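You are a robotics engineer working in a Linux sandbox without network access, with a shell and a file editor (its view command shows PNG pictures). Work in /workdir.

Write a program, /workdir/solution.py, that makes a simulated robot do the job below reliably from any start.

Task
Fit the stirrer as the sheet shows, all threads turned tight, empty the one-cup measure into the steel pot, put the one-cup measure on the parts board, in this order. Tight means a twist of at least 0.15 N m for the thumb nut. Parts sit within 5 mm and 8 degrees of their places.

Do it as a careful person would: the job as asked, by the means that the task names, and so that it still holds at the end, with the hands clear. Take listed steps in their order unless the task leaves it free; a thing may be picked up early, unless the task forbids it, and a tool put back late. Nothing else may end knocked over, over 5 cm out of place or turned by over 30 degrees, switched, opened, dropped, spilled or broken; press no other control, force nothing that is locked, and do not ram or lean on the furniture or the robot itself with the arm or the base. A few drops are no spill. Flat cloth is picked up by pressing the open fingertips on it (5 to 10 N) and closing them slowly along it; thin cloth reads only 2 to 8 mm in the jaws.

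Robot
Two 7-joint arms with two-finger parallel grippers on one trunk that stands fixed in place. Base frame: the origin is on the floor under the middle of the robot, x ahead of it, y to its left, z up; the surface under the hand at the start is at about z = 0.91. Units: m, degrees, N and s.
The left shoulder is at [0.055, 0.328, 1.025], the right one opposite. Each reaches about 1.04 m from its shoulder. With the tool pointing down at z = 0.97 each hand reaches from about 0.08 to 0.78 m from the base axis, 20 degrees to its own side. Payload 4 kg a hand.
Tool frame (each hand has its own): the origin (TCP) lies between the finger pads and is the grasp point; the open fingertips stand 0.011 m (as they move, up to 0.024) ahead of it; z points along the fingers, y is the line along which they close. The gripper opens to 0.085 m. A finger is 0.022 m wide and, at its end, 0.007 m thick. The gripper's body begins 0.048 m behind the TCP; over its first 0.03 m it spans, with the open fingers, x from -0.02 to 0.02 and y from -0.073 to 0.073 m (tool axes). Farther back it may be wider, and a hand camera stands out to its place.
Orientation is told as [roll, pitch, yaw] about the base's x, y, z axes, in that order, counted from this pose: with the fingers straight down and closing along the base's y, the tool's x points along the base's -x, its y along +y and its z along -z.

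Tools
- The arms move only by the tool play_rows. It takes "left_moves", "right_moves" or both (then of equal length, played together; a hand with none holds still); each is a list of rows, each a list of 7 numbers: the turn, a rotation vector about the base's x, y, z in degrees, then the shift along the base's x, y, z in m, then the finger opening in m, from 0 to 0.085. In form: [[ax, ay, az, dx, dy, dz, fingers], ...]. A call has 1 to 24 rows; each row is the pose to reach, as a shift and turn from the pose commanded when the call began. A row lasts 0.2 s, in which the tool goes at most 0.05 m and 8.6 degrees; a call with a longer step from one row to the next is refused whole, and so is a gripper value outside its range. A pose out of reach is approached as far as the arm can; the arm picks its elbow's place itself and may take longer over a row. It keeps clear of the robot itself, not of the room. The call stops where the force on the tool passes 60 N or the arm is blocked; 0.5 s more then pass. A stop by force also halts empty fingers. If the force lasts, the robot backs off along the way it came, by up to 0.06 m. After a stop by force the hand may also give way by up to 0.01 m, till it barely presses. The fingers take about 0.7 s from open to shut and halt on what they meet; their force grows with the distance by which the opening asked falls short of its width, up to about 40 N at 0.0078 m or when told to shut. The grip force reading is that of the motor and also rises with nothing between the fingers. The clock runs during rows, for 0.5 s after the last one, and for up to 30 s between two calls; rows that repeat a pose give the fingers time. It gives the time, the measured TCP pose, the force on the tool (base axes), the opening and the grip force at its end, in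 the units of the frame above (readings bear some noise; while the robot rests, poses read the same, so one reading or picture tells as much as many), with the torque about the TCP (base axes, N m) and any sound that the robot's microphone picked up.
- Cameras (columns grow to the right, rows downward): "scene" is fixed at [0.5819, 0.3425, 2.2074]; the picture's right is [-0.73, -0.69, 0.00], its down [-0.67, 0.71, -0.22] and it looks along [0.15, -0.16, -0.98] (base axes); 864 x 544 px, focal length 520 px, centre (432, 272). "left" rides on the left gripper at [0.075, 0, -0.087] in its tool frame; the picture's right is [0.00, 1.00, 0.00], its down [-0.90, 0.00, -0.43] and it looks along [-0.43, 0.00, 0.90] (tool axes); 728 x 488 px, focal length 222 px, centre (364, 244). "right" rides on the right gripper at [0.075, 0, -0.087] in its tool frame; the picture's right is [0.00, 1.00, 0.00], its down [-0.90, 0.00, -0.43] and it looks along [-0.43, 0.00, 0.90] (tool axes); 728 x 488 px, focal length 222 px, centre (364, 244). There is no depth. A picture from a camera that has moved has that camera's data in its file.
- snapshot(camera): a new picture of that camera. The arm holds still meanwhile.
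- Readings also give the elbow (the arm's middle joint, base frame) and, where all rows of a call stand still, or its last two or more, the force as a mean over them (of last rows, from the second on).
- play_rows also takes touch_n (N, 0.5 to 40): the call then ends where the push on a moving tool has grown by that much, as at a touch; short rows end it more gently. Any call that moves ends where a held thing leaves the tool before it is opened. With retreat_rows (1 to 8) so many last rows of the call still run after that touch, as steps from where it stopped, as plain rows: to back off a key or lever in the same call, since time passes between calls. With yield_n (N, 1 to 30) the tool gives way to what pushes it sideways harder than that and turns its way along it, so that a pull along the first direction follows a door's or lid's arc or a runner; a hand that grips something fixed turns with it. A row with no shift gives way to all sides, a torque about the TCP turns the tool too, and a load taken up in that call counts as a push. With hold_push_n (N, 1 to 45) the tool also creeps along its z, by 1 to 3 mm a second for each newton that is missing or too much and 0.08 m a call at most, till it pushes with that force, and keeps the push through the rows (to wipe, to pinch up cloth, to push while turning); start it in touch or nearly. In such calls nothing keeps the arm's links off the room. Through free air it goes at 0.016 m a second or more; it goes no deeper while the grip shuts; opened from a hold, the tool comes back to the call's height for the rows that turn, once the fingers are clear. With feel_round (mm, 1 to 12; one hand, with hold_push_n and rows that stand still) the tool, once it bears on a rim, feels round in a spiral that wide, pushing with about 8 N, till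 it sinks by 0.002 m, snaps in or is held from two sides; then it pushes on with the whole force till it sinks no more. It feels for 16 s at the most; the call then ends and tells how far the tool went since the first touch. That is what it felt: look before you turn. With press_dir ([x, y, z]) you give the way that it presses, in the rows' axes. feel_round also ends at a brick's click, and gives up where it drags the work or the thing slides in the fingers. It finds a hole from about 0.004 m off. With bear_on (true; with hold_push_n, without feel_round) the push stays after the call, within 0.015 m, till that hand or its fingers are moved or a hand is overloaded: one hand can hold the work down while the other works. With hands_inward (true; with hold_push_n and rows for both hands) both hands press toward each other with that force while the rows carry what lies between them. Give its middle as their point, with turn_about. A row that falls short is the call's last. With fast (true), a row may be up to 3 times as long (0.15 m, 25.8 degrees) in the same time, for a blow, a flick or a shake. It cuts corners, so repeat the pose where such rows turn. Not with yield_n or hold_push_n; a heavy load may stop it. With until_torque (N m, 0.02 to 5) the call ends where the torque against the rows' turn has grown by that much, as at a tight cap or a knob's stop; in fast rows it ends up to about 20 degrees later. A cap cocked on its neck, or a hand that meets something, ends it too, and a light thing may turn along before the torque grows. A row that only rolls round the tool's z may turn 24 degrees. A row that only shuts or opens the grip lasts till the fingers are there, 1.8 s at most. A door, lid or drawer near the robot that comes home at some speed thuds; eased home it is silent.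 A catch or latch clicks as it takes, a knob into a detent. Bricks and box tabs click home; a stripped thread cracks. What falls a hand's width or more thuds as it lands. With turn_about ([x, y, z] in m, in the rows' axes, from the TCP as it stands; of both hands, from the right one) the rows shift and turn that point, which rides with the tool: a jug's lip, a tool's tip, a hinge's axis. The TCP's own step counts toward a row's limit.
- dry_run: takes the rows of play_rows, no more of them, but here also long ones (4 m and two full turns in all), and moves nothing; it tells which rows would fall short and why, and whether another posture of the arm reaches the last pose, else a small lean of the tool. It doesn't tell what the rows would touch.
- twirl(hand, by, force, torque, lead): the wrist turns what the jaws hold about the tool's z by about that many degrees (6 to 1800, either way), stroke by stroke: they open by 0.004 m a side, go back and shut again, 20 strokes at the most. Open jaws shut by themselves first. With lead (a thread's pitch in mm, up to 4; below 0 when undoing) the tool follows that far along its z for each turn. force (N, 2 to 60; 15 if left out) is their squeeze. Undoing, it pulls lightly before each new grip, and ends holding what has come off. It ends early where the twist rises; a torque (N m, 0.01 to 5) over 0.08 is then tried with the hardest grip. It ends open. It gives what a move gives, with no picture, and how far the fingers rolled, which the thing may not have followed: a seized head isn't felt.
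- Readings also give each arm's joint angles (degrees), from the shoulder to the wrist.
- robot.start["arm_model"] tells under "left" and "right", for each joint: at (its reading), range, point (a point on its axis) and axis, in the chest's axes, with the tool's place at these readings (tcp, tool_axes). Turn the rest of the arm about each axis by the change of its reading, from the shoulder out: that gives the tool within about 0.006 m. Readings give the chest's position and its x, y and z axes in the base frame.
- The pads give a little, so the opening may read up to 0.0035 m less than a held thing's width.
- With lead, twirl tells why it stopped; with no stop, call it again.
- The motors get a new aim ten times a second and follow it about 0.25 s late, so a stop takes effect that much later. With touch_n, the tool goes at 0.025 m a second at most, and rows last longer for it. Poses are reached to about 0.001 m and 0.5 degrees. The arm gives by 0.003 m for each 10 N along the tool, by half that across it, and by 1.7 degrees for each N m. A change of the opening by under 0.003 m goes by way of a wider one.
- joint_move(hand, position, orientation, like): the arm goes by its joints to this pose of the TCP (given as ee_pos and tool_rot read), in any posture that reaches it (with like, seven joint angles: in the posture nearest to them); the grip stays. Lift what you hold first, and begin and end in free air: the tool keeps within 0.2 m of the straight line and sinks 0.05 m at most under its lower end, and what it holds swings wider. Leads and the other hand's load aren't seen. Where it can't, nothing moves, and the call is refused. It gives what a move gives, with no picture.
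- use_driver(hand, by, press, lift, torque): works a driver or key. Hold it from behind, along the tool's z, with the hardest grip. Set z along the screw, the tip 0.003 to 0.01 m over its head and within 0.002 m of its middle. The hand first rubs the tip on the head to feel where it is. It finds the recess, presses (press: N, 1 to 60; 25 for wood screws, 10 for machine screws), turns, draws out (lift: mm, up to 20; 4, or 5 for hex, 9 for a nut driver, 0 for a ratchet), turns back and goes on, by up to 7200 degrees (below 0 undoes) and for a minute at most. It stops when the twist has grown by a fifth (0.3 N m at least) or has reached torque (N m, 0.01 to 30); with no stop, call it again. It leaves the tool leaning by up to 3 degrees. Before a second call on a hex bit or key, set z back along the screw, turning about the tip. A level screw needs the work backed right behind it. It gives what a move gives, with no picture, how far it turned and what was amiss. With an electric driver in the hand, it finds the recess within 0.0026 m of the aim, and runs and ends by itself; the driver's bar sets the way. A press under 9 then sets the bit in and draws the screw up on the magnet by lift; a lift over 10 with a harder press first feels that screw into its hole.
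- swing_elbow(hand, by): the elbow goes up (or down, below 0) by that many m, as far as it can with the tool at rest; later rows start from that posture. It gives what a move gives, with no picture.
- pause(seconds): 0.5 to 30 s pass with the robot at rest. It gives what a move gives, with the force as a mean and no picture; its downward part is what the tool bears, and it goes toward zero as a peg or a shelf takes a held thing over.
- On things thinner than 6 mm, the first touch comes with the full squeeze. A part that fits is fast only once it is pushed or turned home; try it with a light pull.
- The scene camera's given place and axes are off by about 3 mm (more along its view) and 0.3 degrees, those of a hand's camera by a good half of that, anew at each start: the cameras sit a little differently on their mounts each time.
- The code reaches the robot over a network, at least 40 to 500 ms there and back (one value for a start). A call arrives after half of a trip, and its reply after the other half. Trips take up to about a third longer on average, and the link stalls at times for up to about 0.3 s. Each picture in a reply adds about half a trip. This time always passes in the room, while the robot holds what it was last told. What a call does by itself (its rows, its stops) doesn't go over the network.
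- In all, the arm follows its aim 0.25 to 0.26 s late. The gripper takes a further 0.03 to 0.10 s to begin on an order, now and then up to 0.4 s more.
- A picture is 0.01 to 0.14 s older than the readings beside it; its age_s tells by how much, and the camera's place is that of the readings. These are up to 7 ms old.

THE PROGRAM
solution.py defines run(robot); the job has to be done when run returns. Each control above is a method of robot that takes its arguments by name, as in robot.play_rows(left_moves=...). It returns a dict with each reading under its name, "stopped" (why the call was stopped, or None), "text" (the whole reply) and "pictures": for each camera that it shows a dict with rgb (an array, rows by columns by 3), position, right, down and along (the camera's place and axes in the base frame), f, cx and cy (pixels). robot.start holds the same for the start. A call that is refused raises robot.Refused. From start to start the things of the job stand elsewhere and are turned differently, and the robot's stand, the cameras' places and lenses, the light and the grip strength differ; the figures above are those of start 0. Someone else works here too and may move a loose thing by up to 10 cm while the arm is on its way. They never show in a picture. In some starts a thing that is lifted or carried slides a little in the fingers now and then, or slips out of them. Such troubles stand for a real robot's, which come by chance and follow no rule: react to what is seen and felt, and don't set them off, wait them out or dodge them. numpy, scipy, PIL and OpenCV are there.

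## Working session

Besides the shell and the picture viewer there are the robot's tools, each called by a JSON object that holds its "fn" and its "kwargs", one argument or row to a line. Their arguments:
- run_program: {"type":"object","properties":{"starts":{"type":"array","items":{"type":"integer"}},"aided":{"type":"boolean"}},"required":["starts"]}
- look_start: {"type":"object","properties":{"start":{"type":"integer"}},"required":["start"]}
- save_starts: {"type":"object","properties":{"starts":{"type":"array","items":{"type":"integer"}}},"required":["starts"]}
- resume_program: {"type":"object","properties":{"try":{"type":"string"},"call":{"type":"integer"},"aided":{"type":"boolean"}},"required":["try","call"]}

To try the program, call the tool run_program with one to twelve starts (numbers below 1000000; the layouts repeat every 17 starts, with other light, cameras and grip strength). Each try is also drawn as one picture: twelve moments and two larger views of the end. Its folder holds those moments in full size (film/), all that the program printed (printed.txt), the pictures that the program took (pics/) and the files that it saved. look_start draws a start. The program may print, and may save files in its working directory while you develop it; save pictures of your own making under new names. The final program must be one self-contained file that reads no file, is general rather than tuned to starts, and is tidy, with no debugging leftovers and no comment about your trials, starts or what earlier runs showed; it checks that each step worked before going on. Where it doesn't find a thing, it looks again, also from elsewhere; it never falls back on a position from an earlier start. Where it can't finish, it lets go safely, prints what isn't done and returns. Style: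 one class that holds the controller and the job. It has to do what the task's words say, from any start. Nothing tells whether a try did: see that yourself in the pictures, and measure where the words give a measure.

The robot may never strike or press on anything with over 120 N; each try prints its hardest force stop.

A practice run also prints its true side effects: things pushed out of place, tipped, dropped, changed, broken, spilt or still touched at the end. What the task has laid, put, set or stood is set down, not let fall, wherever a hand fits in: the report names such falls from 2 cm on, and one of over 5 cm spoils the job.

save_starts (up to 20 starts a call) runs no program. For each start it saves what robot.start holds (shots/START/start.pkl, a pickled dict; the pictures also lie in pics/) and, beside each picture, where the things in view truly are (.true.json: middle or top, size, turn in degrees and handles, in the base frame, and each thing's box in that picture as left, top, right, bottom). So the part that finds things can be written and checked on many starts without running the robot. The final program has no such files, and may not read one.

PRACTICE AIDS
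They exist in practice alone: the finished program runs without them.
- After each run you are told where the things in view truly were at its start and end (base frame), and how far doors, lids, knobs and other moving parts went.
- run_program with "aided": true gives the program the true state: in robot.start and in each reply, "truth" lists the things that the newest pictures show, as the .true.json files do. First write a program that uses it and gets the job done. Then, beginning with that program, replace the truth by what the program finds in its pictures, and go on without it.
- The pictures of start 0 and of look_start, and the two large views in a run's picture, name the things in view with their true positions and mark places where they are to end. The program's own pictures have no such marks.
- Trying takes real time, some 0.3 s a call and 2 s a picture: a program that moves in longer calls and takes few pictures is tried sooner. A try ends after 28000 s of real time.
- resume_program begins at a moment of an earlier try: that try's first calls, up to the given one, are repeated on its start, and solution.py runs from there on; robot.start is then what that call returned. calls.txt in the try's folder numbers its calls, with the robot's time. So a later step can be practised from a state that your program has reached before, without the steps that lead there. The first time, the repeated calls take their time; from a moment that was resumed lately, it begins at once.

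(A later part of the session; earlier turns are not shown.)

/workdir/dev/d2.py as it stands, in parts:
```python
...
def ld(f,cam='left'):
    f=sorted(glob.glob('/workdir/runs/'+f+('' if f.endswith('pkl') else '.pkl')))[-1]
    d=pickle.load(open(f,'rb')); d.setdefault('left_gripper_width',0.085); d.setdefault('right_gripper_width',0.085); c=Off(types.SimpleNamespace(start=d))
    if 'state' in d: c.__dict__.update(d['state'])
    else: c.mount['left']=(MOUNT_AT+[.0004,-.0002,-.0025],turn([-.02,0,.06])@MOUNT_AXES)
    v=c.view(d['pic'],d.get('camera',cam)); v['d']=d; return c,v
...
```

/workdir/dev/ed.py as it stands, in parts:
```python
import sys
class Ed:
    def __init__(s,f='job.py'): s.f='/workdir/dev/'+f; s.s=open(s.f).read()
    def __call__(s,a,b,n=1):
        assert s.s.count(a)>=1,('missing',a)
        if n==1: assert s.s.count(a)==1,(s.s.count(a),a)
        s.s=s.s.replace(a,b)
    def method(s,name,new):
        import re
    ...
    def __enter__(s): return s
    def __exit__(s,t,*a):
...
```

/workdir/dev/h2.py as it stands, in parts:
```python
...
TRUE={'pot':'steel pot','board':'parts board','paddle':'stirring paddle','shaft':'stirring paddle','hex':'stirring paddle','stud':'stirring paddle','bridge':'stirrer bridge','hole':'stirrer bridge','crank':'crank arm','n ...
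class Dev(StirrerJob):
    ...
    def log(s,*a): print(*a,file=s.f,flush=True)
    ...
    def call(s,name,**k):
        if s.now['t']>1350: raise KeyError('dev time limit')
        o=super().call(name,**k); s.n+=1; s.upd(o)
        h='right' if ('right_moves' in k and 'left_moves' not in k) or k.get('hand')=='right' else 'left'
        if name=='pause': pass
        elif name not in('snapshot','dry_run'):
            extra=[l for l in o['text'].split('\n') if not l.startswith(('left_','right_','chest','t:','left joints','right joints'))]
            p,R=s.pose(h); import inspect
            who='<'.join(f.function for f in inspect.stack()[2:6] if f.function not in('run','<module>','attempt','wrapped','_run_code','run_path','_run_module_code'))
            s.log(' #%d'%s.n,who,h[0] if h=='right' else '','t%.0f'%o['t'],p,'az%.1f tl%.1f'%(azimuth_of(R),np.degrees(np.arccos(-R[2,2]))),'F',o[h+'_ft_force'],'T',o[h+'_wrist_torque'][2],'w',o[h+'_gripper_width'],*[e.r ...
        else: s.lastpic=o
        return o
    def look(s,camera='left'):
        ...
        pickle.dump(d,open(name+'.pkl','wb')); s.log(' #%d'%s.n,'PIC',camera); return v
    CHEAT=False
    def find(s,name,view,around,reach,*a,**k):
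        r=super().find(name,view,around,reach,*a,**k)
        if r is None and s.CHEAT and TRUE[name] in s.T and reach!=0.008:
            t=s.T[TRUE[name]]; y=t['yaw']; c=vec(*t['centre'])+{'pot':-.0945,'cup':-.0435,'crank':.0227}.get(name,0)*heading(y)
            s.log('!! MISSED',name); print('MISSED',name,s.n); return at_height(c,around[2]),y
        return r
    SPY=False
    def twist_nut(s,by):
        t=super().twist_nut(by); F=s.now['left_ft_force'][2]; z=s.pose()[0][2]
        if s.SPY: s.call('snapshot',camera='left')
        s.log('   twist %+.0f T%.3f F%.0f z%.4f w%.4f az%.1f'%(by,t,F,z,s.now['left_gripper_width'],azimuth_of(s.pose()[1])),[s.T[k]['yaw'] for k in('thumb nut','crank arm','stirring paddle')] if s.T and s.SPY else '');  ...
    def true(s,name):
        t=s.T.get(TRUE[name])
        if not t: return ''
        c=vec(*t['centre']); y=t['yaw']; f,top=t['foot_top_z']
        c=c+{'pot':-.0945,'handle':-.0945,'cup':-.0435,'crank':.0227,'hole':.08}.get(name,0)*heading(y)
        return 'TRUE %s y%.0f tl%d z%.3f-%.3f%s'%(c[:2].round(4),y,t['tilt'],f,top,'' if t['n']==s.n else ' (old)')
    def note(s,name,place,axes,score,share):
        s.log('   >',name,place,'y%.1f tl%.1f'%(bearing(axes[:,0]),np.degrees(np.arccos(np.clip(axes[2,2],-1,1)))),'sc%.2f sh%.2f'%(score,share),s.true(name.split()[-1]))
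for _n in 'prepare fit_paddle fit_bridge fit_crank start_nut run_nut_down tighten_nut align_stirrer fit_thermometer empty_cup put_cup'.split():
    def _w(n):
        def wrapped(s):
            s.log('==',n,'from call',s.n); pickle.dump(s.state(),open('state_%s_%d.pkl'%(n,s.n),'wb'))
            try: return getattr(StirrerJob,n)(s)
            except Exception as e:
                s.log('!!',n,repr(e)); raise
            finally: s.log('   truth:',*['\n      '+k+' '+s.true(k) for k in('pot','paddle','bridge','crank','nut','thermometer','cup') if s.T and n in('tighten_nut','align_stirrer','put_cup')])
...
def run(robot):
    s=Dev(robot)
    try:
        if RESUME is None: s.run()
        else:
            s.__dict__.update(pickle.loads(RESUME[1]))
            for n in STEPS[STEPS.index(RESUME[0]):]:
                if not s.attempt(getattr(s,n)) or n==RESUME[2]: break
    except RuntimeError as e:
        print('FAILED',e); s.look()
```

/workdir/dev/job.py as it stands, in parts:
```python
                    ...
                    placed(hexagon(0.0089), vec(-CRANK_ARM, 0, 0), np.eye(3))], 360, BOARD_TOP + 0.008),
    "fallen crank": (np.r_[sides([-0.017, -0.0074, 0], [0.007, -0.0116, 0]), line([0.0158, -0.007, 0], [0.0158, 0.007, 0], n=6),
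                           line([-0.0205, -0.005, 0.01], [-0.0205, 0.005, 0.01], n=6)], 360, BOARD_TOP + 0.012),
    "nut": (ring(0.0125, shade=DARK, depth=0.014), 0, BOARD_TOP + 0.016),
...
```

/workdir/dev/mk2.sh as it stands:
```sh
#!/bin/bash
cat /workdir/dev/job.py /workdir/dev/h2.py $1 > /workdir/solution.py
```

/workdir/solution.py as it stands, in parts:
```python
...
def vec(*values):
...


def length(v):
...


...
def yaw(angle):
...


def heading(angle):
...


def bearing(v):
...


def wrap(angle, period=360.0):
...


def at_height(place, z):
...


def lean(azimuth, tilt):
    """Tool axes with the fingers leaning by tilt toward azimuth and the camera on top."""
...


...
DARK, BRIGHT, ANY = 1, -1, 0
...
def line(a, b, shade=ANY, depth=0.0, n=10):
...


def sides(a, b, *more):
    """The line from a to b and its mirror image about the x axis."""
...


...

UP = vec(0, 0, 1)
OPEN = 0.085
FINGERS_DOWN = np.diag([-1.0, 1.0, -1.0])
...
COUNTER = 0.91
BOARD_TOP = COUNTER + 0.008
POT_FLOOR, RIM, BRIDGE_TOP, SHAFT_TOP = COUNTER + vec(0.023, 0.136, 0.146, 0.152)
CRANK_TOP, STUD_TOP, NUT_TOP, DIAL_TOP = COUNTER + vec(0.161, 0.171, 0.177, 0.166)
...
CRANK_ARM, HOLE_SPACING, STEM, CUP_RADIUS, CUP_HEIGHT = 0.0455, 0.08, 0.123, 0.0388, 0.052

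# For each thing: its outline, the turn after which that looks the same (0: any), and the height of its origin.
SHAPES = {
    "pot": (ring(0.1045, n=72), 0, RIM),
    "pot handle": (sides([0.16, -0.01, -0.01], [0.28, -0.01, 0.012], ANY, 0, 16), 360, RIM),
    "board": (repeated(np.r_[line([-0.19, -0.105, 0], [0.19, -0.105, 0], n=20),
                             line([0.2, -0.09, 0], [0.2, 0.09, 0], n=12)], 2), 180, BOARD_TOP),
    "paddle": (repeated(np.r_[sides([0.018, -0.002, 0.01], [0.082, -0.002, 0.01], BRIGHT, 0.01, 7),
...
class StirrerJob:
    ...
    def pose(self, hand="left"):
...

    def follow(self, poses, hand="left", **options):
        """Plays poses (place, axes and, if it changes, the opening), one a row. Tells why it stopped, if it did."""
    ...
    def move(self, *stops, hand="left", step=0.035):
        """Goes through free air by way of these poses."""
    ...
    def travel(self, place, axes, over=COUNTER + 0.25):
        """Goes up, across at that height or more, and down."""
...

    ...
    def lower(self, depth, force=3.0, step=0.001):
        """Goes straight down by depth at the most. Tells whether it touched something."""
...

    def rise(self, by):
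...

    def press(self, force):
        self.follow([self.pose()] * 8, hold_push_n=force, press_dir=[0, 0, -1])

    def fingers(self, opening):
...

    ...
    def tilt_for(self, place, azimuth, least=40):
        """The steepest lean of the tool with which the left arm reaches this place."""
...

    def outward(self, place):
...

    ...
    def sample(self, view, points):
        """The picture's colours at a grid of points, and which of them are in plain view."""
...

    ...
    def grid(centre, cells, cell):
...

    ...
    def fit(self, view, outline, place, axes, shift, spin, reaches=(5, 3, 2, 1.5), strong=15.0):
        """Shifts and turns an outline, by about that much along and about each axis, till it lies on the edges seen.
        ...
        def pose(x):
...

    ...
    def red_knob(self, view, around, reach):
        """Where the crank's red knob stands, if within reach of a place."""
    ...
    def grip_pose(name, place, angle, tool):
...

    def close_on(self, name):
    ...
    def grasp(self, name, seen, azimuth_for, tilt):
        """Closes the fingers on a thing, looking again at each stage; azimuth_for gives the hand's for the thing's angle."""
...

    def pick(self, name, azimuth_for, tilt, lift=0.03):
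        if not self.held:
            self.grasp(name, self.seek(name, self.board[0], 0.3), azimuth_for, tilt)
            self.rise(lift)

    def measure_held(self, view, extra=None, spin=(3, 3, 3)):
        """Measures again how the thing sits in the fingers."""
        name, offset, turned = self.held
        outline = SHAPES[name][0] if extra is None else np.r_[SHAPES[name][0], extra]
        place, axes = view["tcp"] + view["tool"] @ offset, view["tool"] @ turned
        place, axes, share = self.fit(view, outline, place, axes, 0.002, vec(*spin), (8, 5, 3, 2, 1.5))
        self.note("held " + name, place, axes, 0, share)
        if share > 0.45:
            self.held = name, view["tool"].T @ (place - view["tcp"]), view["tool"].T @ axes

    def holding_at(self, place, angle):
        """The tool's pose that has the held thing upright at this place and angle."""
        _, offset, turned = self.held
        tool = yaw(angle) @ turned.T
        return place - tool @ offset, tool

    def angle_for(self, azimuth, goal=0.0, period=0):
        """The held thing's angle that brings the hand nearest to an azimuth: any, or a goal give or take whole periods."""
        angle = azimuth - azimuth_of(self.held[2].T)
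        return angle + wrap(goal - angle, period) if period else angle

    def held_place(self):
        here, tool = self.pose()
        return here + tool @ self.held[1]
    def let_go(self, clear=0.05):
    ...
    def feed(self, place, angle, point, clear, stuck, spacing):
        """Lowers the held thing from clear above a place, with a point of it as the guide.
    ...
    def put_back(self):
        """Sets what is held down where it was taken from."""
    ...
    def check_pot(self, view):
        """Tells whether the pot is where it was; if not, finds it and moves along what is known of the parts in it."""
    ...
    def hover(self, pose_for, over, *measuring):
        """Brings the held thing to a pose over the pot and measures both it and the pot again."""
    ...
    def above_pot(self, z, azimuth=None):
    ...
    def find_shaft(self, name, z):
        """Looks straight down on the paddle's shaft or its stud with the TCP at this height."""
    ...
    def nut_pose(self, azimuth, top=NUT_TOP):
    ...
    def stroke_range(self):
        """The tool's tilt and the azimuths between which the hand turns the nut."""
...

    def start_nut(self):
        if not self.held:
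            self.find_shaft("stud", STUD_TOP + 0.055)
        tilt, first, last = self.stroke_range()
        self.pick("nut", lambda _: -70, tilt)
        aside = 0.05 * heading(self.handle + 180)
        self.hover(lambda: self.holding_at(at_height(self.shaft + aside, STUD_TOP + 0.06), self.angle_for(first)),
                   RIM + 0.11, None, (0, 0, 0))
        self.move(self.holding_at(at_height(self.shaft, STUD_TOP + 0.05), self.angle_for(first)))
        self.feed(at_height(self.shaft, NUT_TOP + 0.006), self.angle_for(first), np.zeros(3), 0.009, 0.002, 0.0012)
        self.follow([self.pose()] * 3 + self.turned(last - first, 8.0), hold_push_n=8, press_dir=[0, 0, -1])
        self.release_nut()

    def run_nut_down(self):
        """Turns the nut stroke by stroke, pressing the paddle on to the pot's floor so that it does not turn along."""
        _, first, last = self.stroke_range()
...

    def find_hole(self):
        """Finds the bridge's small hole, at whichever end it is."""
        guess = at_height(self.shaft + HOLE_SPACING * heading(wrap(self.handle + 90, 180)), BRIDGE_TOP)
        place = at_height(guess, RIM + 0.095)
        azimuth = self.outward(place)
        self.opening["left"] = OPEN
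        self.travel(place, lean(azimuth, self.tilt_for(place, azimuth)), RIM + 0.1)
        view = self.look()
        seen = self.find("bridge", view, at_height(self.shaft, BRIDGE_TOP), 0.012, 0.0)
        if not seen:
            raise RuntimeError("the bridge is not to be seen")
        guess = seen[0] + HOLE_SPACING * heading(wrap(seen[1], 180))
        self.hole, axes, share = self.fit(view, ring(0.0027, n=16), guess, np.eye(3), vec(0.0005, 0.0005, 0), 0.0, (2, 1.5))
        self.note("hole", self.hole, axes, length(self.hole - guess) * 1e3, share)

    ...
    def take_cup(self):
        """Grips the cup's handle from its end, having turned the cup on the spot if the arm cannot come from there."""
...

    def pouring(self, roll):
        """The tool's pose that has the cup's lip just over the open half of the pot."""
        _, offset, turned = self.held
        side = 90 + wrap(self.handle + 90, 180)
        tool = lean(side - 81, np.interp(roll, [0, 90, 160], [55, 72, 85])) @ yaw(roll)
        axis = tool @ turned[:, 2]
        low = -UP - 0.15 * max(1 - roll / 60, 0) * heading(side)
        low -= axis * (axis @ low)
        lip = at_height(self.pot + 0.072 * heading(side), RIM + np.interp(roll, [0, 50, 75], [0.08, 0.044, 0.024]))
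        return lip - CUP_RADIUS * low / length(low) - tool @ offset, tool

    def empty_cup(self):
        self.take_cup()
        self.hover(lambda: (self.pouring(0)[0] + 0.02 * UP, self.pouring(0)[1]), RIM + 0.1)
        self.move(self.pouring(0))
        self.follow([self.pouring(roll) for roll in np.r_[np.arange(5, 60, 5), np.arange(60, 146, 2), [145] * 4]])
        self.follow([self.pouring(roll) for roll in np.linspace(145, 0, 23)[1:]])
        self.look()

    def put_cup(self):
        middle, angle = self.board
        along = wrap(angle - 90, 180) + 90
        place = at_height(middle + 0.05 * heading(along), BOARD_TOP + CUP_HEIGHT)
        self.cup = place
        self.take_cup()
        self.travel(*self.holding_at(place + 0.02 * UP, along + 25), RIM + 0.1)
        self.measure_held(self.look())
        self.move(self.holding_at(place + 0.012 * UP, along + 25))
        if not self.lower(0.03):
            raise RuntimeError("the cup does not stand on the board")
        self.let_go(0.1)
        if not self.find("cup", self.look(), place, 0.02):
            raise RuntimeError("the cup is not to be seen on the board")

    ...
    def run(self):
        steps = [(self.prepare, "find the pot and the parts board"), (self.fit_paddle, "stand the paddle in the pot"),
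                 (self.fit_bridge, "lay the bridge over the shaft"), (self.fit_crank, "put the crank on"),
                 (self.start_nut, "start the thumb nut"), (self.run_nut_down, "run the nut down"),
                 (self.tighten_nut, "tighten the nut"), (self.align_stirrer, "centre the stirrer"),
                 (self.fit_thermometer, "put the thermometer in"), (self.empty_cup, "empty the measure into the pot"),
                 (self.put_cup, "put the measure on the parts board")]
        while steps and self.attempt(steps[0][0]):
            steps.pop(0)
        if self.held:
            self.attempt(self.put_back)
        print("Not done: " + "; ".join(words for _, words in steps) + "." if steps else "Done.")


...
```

```bash
cd /workdir/dev; python3 - <<'E'
from ed import *
with Ed() as rep:
    rep('''    "fallen crank": (np.r_[sides([-0.017, -0.0074, 0], [0.007, -0.0116, 0]), line([0.0158, -0.007, 0], [0.0158, 0.007, 0], n=6),
                           line([-0.0205, -0.005, 0.01], [-0.0205, 0.005, 0.01], n=6)], 360, BOARD_TOP + 0.012),''',
'''    "fallen crank": (np.r_[sides([-0.018, -0.0072, 0], [0.007, -0.0116, 0], DARK), sides([0.0125, -0.0105, 0], [0.0155, -0.007, 0], DARK, 0, 3),
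                           line([0.016, -0.005, 0], [0.016, 0.005, 0], DARK, n=4), line([-0.0205, 0.005, 0.01], [-0.0205, -0.005, 0.01], n=5),
                           line([-0.029, 0.005, 0.01], [-0.029, -0.005, 0.01], n=7)], 360, BOARD_TOP + 0.012),''')
    rep('''UP = vec(0, 0, 1)
''','''UP, DOWNWARD = vec(0, 0, 1), [0, 0, -1]
''')
    rep('press_dir=[0, 0, -1]','press_dir=DOWNWARD',0)
    rep.method('seek','''
    def spot(self, name, around, reach):
        """Looks for a thing on the counter from high up, and from elsewhere if need be."""
        around = at_height(around, SHAPES[name][2])
        for aside in (0.0, 0.1, -0.1):
            place = vec(np.clip(around[0] - 0.1, 0.36, 0.55), around[1] + aside, COUNTER + 0.31)
            self.opening["left"] = OPEN
            self.travel(place, lean(self.outward(place) / 3, 30))
            seen = self.find(name, self.look(), around, reach, least=0.6 if name.endswith("crank") else 0.45)
            if seen:
                return seen
        return None

    def seek(self, name, around, reach):
        seen = self.spot(name, around, reach)
        if not seen:
            raise RuntimeError(f"the {name} is not to be seen")
        return seen
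''')
    rep.method('pick','''
    def pick(self, name, azimuth_for, tilt, lift=0.03):
        if self.held and self.held[0] != name:
            self.put_back()
        if not self.held:
            seen = self.spot(name, self.board[0], 0.3) if name == "crank" else self.seek(name, self.board[0], 0.3)
            self.grasp(name, seen or self.right_crank(), azimuth_for, tilt)
            self.rise(lift)

    def on_board(self, left, z):
        """A place on the board's middle line, that far to the left."""
        return at_height(self.board[0] + left * heading(wrap(self.board[1] - 90, 180) + 90), z)

    def right_crank(self):
        """Lays a crank that has fallen on its side square to the arm, takes it again and tips it upright."""
        name = "fallen crank"
        seen = self.seek(name, self.board[0], 0.3)
        place, out = self.on_board(0.08, SHAPES[name][2]), self.outward(seen[0])
        self.grasp(name, seen, lambda angle: out + wrap(angle - out, 180), 0)
        self.travel(*self.holding_at(place + 0.02 * UP, out - 80), COUNTER + 0.08)
        self.lower(0.03)
        self.let_go()
        self.grasp(name, (place, out - 80), lambda angle: angle, -14)
        self.travel(place + 0.05 * UP, lean(-80, 68), COUNTER + 0.08)
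        self.lower(0.045)
        self.let_go()
        return self.seek("crank", place, 0.1)
''')
    rep.method('start_nut','''
    def start_nut(self):
        if not self.held:
            self.find_shaft("stud", STUD_TOP + 0.055)
        tilt, first, last = self.stroke_range()
        self.pick("nut", lambda _: -70, tilt)
        aside = 0.05 * heading(self.handle + 180)
        self.hover(lambda: self.holding_at(at_height(self.shaft + aside, STUD_TOP + 0.06), self.angle_for(first)),
                   RIM + 0.11, None, (0, 0, 0))
        self.move(self.holding_at(at_height(self.shaft, STUD_TOP + 0.05), self.angle_for(first)))
        self.feed(at_height(self.shaft, NUT_TOP + 0.006), self.angle_for(first), np.zeros(3), 0.009, 0.002, 0.0012)
        self.follow([self.pose()] * 3 + self.turned(last - first, 8.0), hold_push_n=8, press_dir=DOWNWARD)
        self.release_nut()
        self.rise(0.04)
''')
    for m in 'run_nut_down release_nut twist_nut twist_up_to crank_angle tighten_nut align_stirrer'.split(): rep.method(m,'')
    rep('''    def find_hole(self):''','''    def grip_nut(self, azimuth, top):
        """Comes to the nut, from above if not beside it already. Tells how hard the jaws can push it down without sliding."""
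        place, tool = self.nut_pose(azimuth, top)
        self.opening["left"] = 0.036
        self.move(*[(place + 0.03 * UP, tool)] * (length(self.pose()[0] - place) > 0.025), (place, tool))
        self.close_on("nut")
        return float(np.clip(0.45 * self.now["left_finger_force"], 10.5, 15))

    def release_nut(self):
        if self.now["left_ft_force"][2] > 4:
            self.press(1)
        self.fingers(0.036)

    def run_nut_down(self):
        """Turns the nut stroke by stroke, pressing the paddle on to the pot's floor so that it does not turn along."""
        _, first, last = self.stroke_range()
        self.grip_nut(first, NUT_TOP + 0.001)
        for _ in range(45):
            poses = [self.pose()] * 2 + self.turned(last - first, 8.2)
            poses += [(*poses[-1], 0.036)] + [self.nut_pose(a) for a in np.linspace(last, first, 11)[1:]]
            if self.follow(poses, until_torque=0.13, hold_push_n=11, press_dir=DOWNWARD):
                return self.release_nut()
            self.close_on("nut")
        raise RuntimeError("the nut does not come to its seat")

    def tighten_nut(self):
        """Twists the nut about as hard as the paddle, pressed on to the pot's floor, can hold against."""
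        for more in (0.08, 0.05, 0.02, 0.0):
            self.align_stirrer(20)
            self.run_nut_down()
            push = self.grip_nut(self.stroke_range()[1], NUT_TOP + 0.003)
            twist = max(0.02 * push + more, 0.22)
            tight = self.follow([self.pose()] * 6 + self.turned(-45, 2.5), until_torque=twist, hold_push_n=push, press_dir=DOWNWARD)
            self.note("twist %s" % tight, vec(push, twist, 0), np.eye(3), 0, 0)
            self.release_nut()
            self.rise(0.05)
            if tight:
                return
        raise RuntimeError("the nut does not get tight")

    def find_stirrer(self):
        """Looks down on the stirrer, notes where its shaft is and tells which way the crank points."""
        self.opening["left"] = OPEN
        self.move(self.above_pot(RIM + 0.11))
        view = self.look()
        self.check_pot(view)
        knob = self.red_knob(view, at_height(self.shaft, CRANK_TOP), 0.06, 0.031)
        if knob is None:
            raise RuntimeError("the crank is not to be seen")
        angle = bearing(knob - self.shaft)
        knob = at_height(self.shaft + CRANK_ARM * heading(angle), CRANK_TOP)
        knob, axes, share = self.fit(view, SHAPES["crank"][0], knob, yaw(angle), vec(0.003, 0.003, 0), vec(0, 0, 3))
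        self.note("crank", knob, axes, 0, share)
        self.shaft = at_height(knob - CRANK_ARM * axes[:, 0], SHAFT_TOP)
        self.note("shaft", self.shaft, axes, 0, share)
        return bearing(axes[:, 0])

    def align_stirrer(self, within=2.5):
        """Turns and slides the whole stirrer by its nut till it stands as the sheet shows."""
        for _ in range(4):
            twist, shift = wrap(self.handle - 2 - self.find_stirrer()), at_height(self.pot - self.shaft, 0)
            if abs(twist) < within and length(shift) < 0.0008 * within:
                return
            twist = np.clip(twist, -60, 60)
            self.grip_nut(self.outward(self.shaft) - twist / 2, NUT_TOP + 0.002)
            poses = self.turned(twist, 3.0) + self.turned(twist, 3.0)[-1:] * 3
            self.follow([(p + shift * (k + 1) / len(poses), a) for k, (p, a) in enumerate(poses)])
            self.shaft = self.shaft + shift
            self.release_nut()
            self.rise(0.04)
        raise RuntimeError("the stirrer does not stay in the middle of the pot")

    def find_hole(self):''')
    rep('''(self.start_nut, "start the thumb nut"), (self.run_nut_down, "run the nut down"),
                 (self.tighten_nut''','''(self.start_nut, "start the thumb nut"),
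                 (self.tighten_nut''')
    rep.method('pouring','''
    def pouring(self, roll):
        """The tool's pose that has the cup's lip just over the open half of the pot."""
        _, offset, turned = self.held
        side = 90 + wrap(self.handle + 90, 180)
        level = np.degrees(np.arccos(-turned[2, 2]))
        tool = lean(side - 81, np.interp(roll, [0, 90, 160], [level, max(level, 72), 85])) @ yaw(roll)
        axis = tool @ turned[:, 2]
        low = -UP - 0.15 * max(1 - roll / 60, 0) * heading(side)
        low -= axis * (axis @ low)
        lip = at_height(self.pot + 0.072 * heading(side), RIM + np.interp(roll, [0, 50, 75], [0.08, 0.044, 0.024]))
        return lip - CUP_RADIUS * low / length(low) - tool @ offset, tool

    def graininess(self, view):
        """How much fine contrast the inside of the held cup shows."""
        _, offset, turned = self.held
        inside = self.grid(-0.018 * UP + vec(-0.006, 0, 0), 16, 0.001) @ (view["tool"] @ turned).T + view["tcp"] + view["tool"] @ offset
        light = np.log(self.sample(view, inside)[0].mean(2) + 10)
        return float(np.median(abs(light - cv2.GaussianBlur(light, None, 2.5))))
''')
    rep.method('empty_cup','''
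    def empty_cup(self):
        self.take_cup()
        self.hover(lambda: (self.pouring(0)[0] + 0.04 * UP, self.pouring(0)[1]), RIM + 0.12, None, (3, 3, 3), CUP_SAGS)
        self.move(self.pouring(0))
        self.follow([self.pouring(roll) for roll in np.r_[np.arange(5, 60, 5), np.arange(60, 146, 2), [145] * 4]])
        self.follow([self.pouring(roll) for roll in np.linspace(145, 0, 23)[1:]])
        self.rise(0.02)
        view = self.look()
        self.measure_held(view, sags=CUP_SAGS)
        self.note("grain", np.zeros(3), np.eye(3), 100 * self.graininess(view), 0)
''')
    rep.method('put_cup','''
    def put_cup(self):
        place = self.cup = self.on_board(0.05, BOARD_TOP + CUP_HEIGHT)
        angle = bearing(place - self.board[0]) + 25
        self.take_cup()
        self.travel(*self.holding_at(place + 0.03 * UP, angle), RIM + 0.1)
        self.measure_held(self.look(), sags=CUP_SAGS)
        self.move(self.holding_at(place + 0.012 * UP, angle))
        if not self.lower(0.03):
            raise RuntimeError("the cup does not stand on the board")
        self.let_go(0.1)
        if not self.find("cup", self.look(), place, 0.02):
            raise RuntimeError("the cup is not to be seen on the board")
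''')
    rep('''
# For each thing: its outline''','''# The cup is held by its handle and may swing down between the fingers by about these angles.
CUP_SAGS = range(-24, 25, 6)

# For each thing: its outline''')
with Ed('h2.py') as rep:
    rep("if s.now['t']>1350: raise KeyError('dev time limit')","if s.now['t']>s.LIMIT: raise KeyError('dev time limit')")
    rep("    SPY=False\n","    SPY=False; LIMIT=1100\n")
    rep.method('twist_nut','''
    def spy(s,tag):
        if not s.T: return 0
        s.call('snapshot',camera='left'); n,c,p=[s.T[k]['yaw'] for k in('thumb nut','crank arm','stirring paddle')]
        s.log('   SPY',tag,'nut-paddle %d crank-paddle %d paddle %d'%(wrap(n-p),wrap(c-p,60),p)); return wrap(c-p,60)
    def run_nut_down(s):
        s.spy('before run down'); super().run_nut_down(); s.spy('seated')
''')
    rep("t=s.T.get(TRUE[name])","t=s.T.get(TRUE.get(name))")
    rep("'prepare fit_paddle fit_bridge fit_crank start_nut run_nut_down tighten_nut align_stirrer fit_thermometer empty_cup put_cup'","'prepare fit_paddle fit_bridge fit_crank start_nut tighten_nut align_stirrer fit_thermometer empty_cup put_cup'",0)
    rep("def wrapped(s):","def wrapped(s,*a):\n            if a: return getattr(StirrerJob,n)(s,*a)")
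    rep("    except RuntimeError as e:","    except (RuntimeError,KeyError) as e:")
    rep("print('FAILED',e); s.look()","print('FAILED',repr(e))")
E
cat > x1.py <<'E'

_t=Dev.tighten_nut
def tighten_nut(s):
    _t(s); s.spy('tight')
    s.align_stirrer(2.5); s.spy('aligned')
    a=s.find_stirrer(); knob=at_height(s.shaft+CRANK_ARM*heading(a),CRANK_TOP)
    place,tool=s.grip_pose('crank',knob,a,lean(a+90,s.tilt_for(knob+0.06*UP,a+90)))
    s.opening['left']=0.036
    s.move((place+0.04*UP,tool),(place,tool)); s.close_on('crank')
    P=s.turned(10,1.5); s.follow(P+P[-1:]); s.fingers(0.036); s.rise(0.04)
    if s.spy('nudged')<-7:
        s.find_stirrer()
        push=s.grip_nut(s.outward(s.shaft),NUT_TOP+0.003)
        P=s.turned(8,2.0); s.follow([s.pose()]*6+P+P[-1:],hold_push_n=push,press_dir=DOWNWARD); s.release_nut(); s.rise(0.05); s.spy('eased')
Dev.tighten_nut=tighten_nut
E
python3 - <<'E'
from d2 import *
for f in ['p070','p072','p074','p080','p082','p084','p090','p092','p094','p056','p058']:
    c,v=ld('034_start118/'+f)
    c.find('fallen crank',v,at_height(c.board[0],SHAPES['fallen crank'][2]),0.3)
for f in ('032_start104/p205','032_start104/p210','032_start104/p214'):
    c,v=ld(f); t=time.time(); c.measure_held(v,sags=CUP_SAGS); print(c.graininess(v),time.time()-t)
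import glob
for f in sorted(glob.glob('/workdir/runs/032_start109/p2*.pkl')):
    c,v=ld(f[14:])
    if c.held: c.measure_held(v,sags=CUP_SAGS); print(c.graininess(v))
E
./mk2.sh x1.py; python3 -c "import ast;ast.parse(open('/workdir/solution.py').read())"
```

```text
   > fallen crank [ 0.5395 -0.1153  0.93  ] y-4.7 tl0.0 sc0.77 sh1.00
   > fallen crank [ 0.5393 -0.1152  0.93  ] y-5.2 tl0.0 sc0.72 sh0.95
   > fallen crank [ 0.5393 -0.1154  0.93  ] y-3.9 tl0.0 sc0.73 sh1.00
   > fallen crank [ 0.5394 -0.1153  0.93  ] y-4.2 tl0.0 sc0.76 sh0.98
   > fallen crank [ 0.5395 -0.115   0.93  ] y-1.2 tl0.0 sc0.68 sh0.98
   > fallen crank [ 0.5395 -0.1151  0.93  ] y-1.9 tl0.0 sc0.71 sh1.00
   > fallen crank [ 0.5396 -0.1149  0.93  ] y-4.1 tl0.0 sc0.77 sh1.00
   > fallen crank [ 0.5395 -0.1154  0.93  ] y-4.8 tl0.0 sc0.70 sh1.00
   > fallen crank [ 0.5393 -0.1153  0.93  ] y-2.8 tl0.0 sc0.75 sh1.00
   > fallen crank [ 0.503 -0.119  0.93 ] y-0.5 tl0.0 sc0.57 sh0.57
   > fallen crank [ 0.5074 -0.1186  0.93  ] y15.9 tl0.0 sc0.47 sh0.45
   > held cup [0.7607 0.244  1.1162] y-142.7 tl27.4 sc0.00 sh0.60
0.14816761016845703 0.0843057632446289
   > held cup [0.7821 0.2013 1.1094] y-158.6 tl127.5 sc0.00 sh0.89
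0.01654529571533203 0.07875537872314453
   > held cup [ 0.5576 -0.1148  0.9774] y112.7 tl11.6 sc0.00 sh0.80
0.01538848876953125 0.07326889038085938
   > held cup [0.6189 0.2972 1.1476] y-143.8 tl0.4 sc0.00 sh0.62
0.1758284568786621
   > held cup [0.6315 0.2436 1.1007] y-166.9 tl126.6 sc0.00 sh0.83
0.01731085777282715
```

```bash
cd /workdir/dev; sed -i 's/^CUP_SAGS = .*/CUP_SAGS = range(-24, 29, 4)/; s/level = np.degrees(np.arccos(-turned\[2, 2\]))/level = np.clip(np.degrees(np.arccos(-turned[2, 2])), 50, 80)/' job.py; ./mk2.sh x1.py
```

```text
(no output)
```

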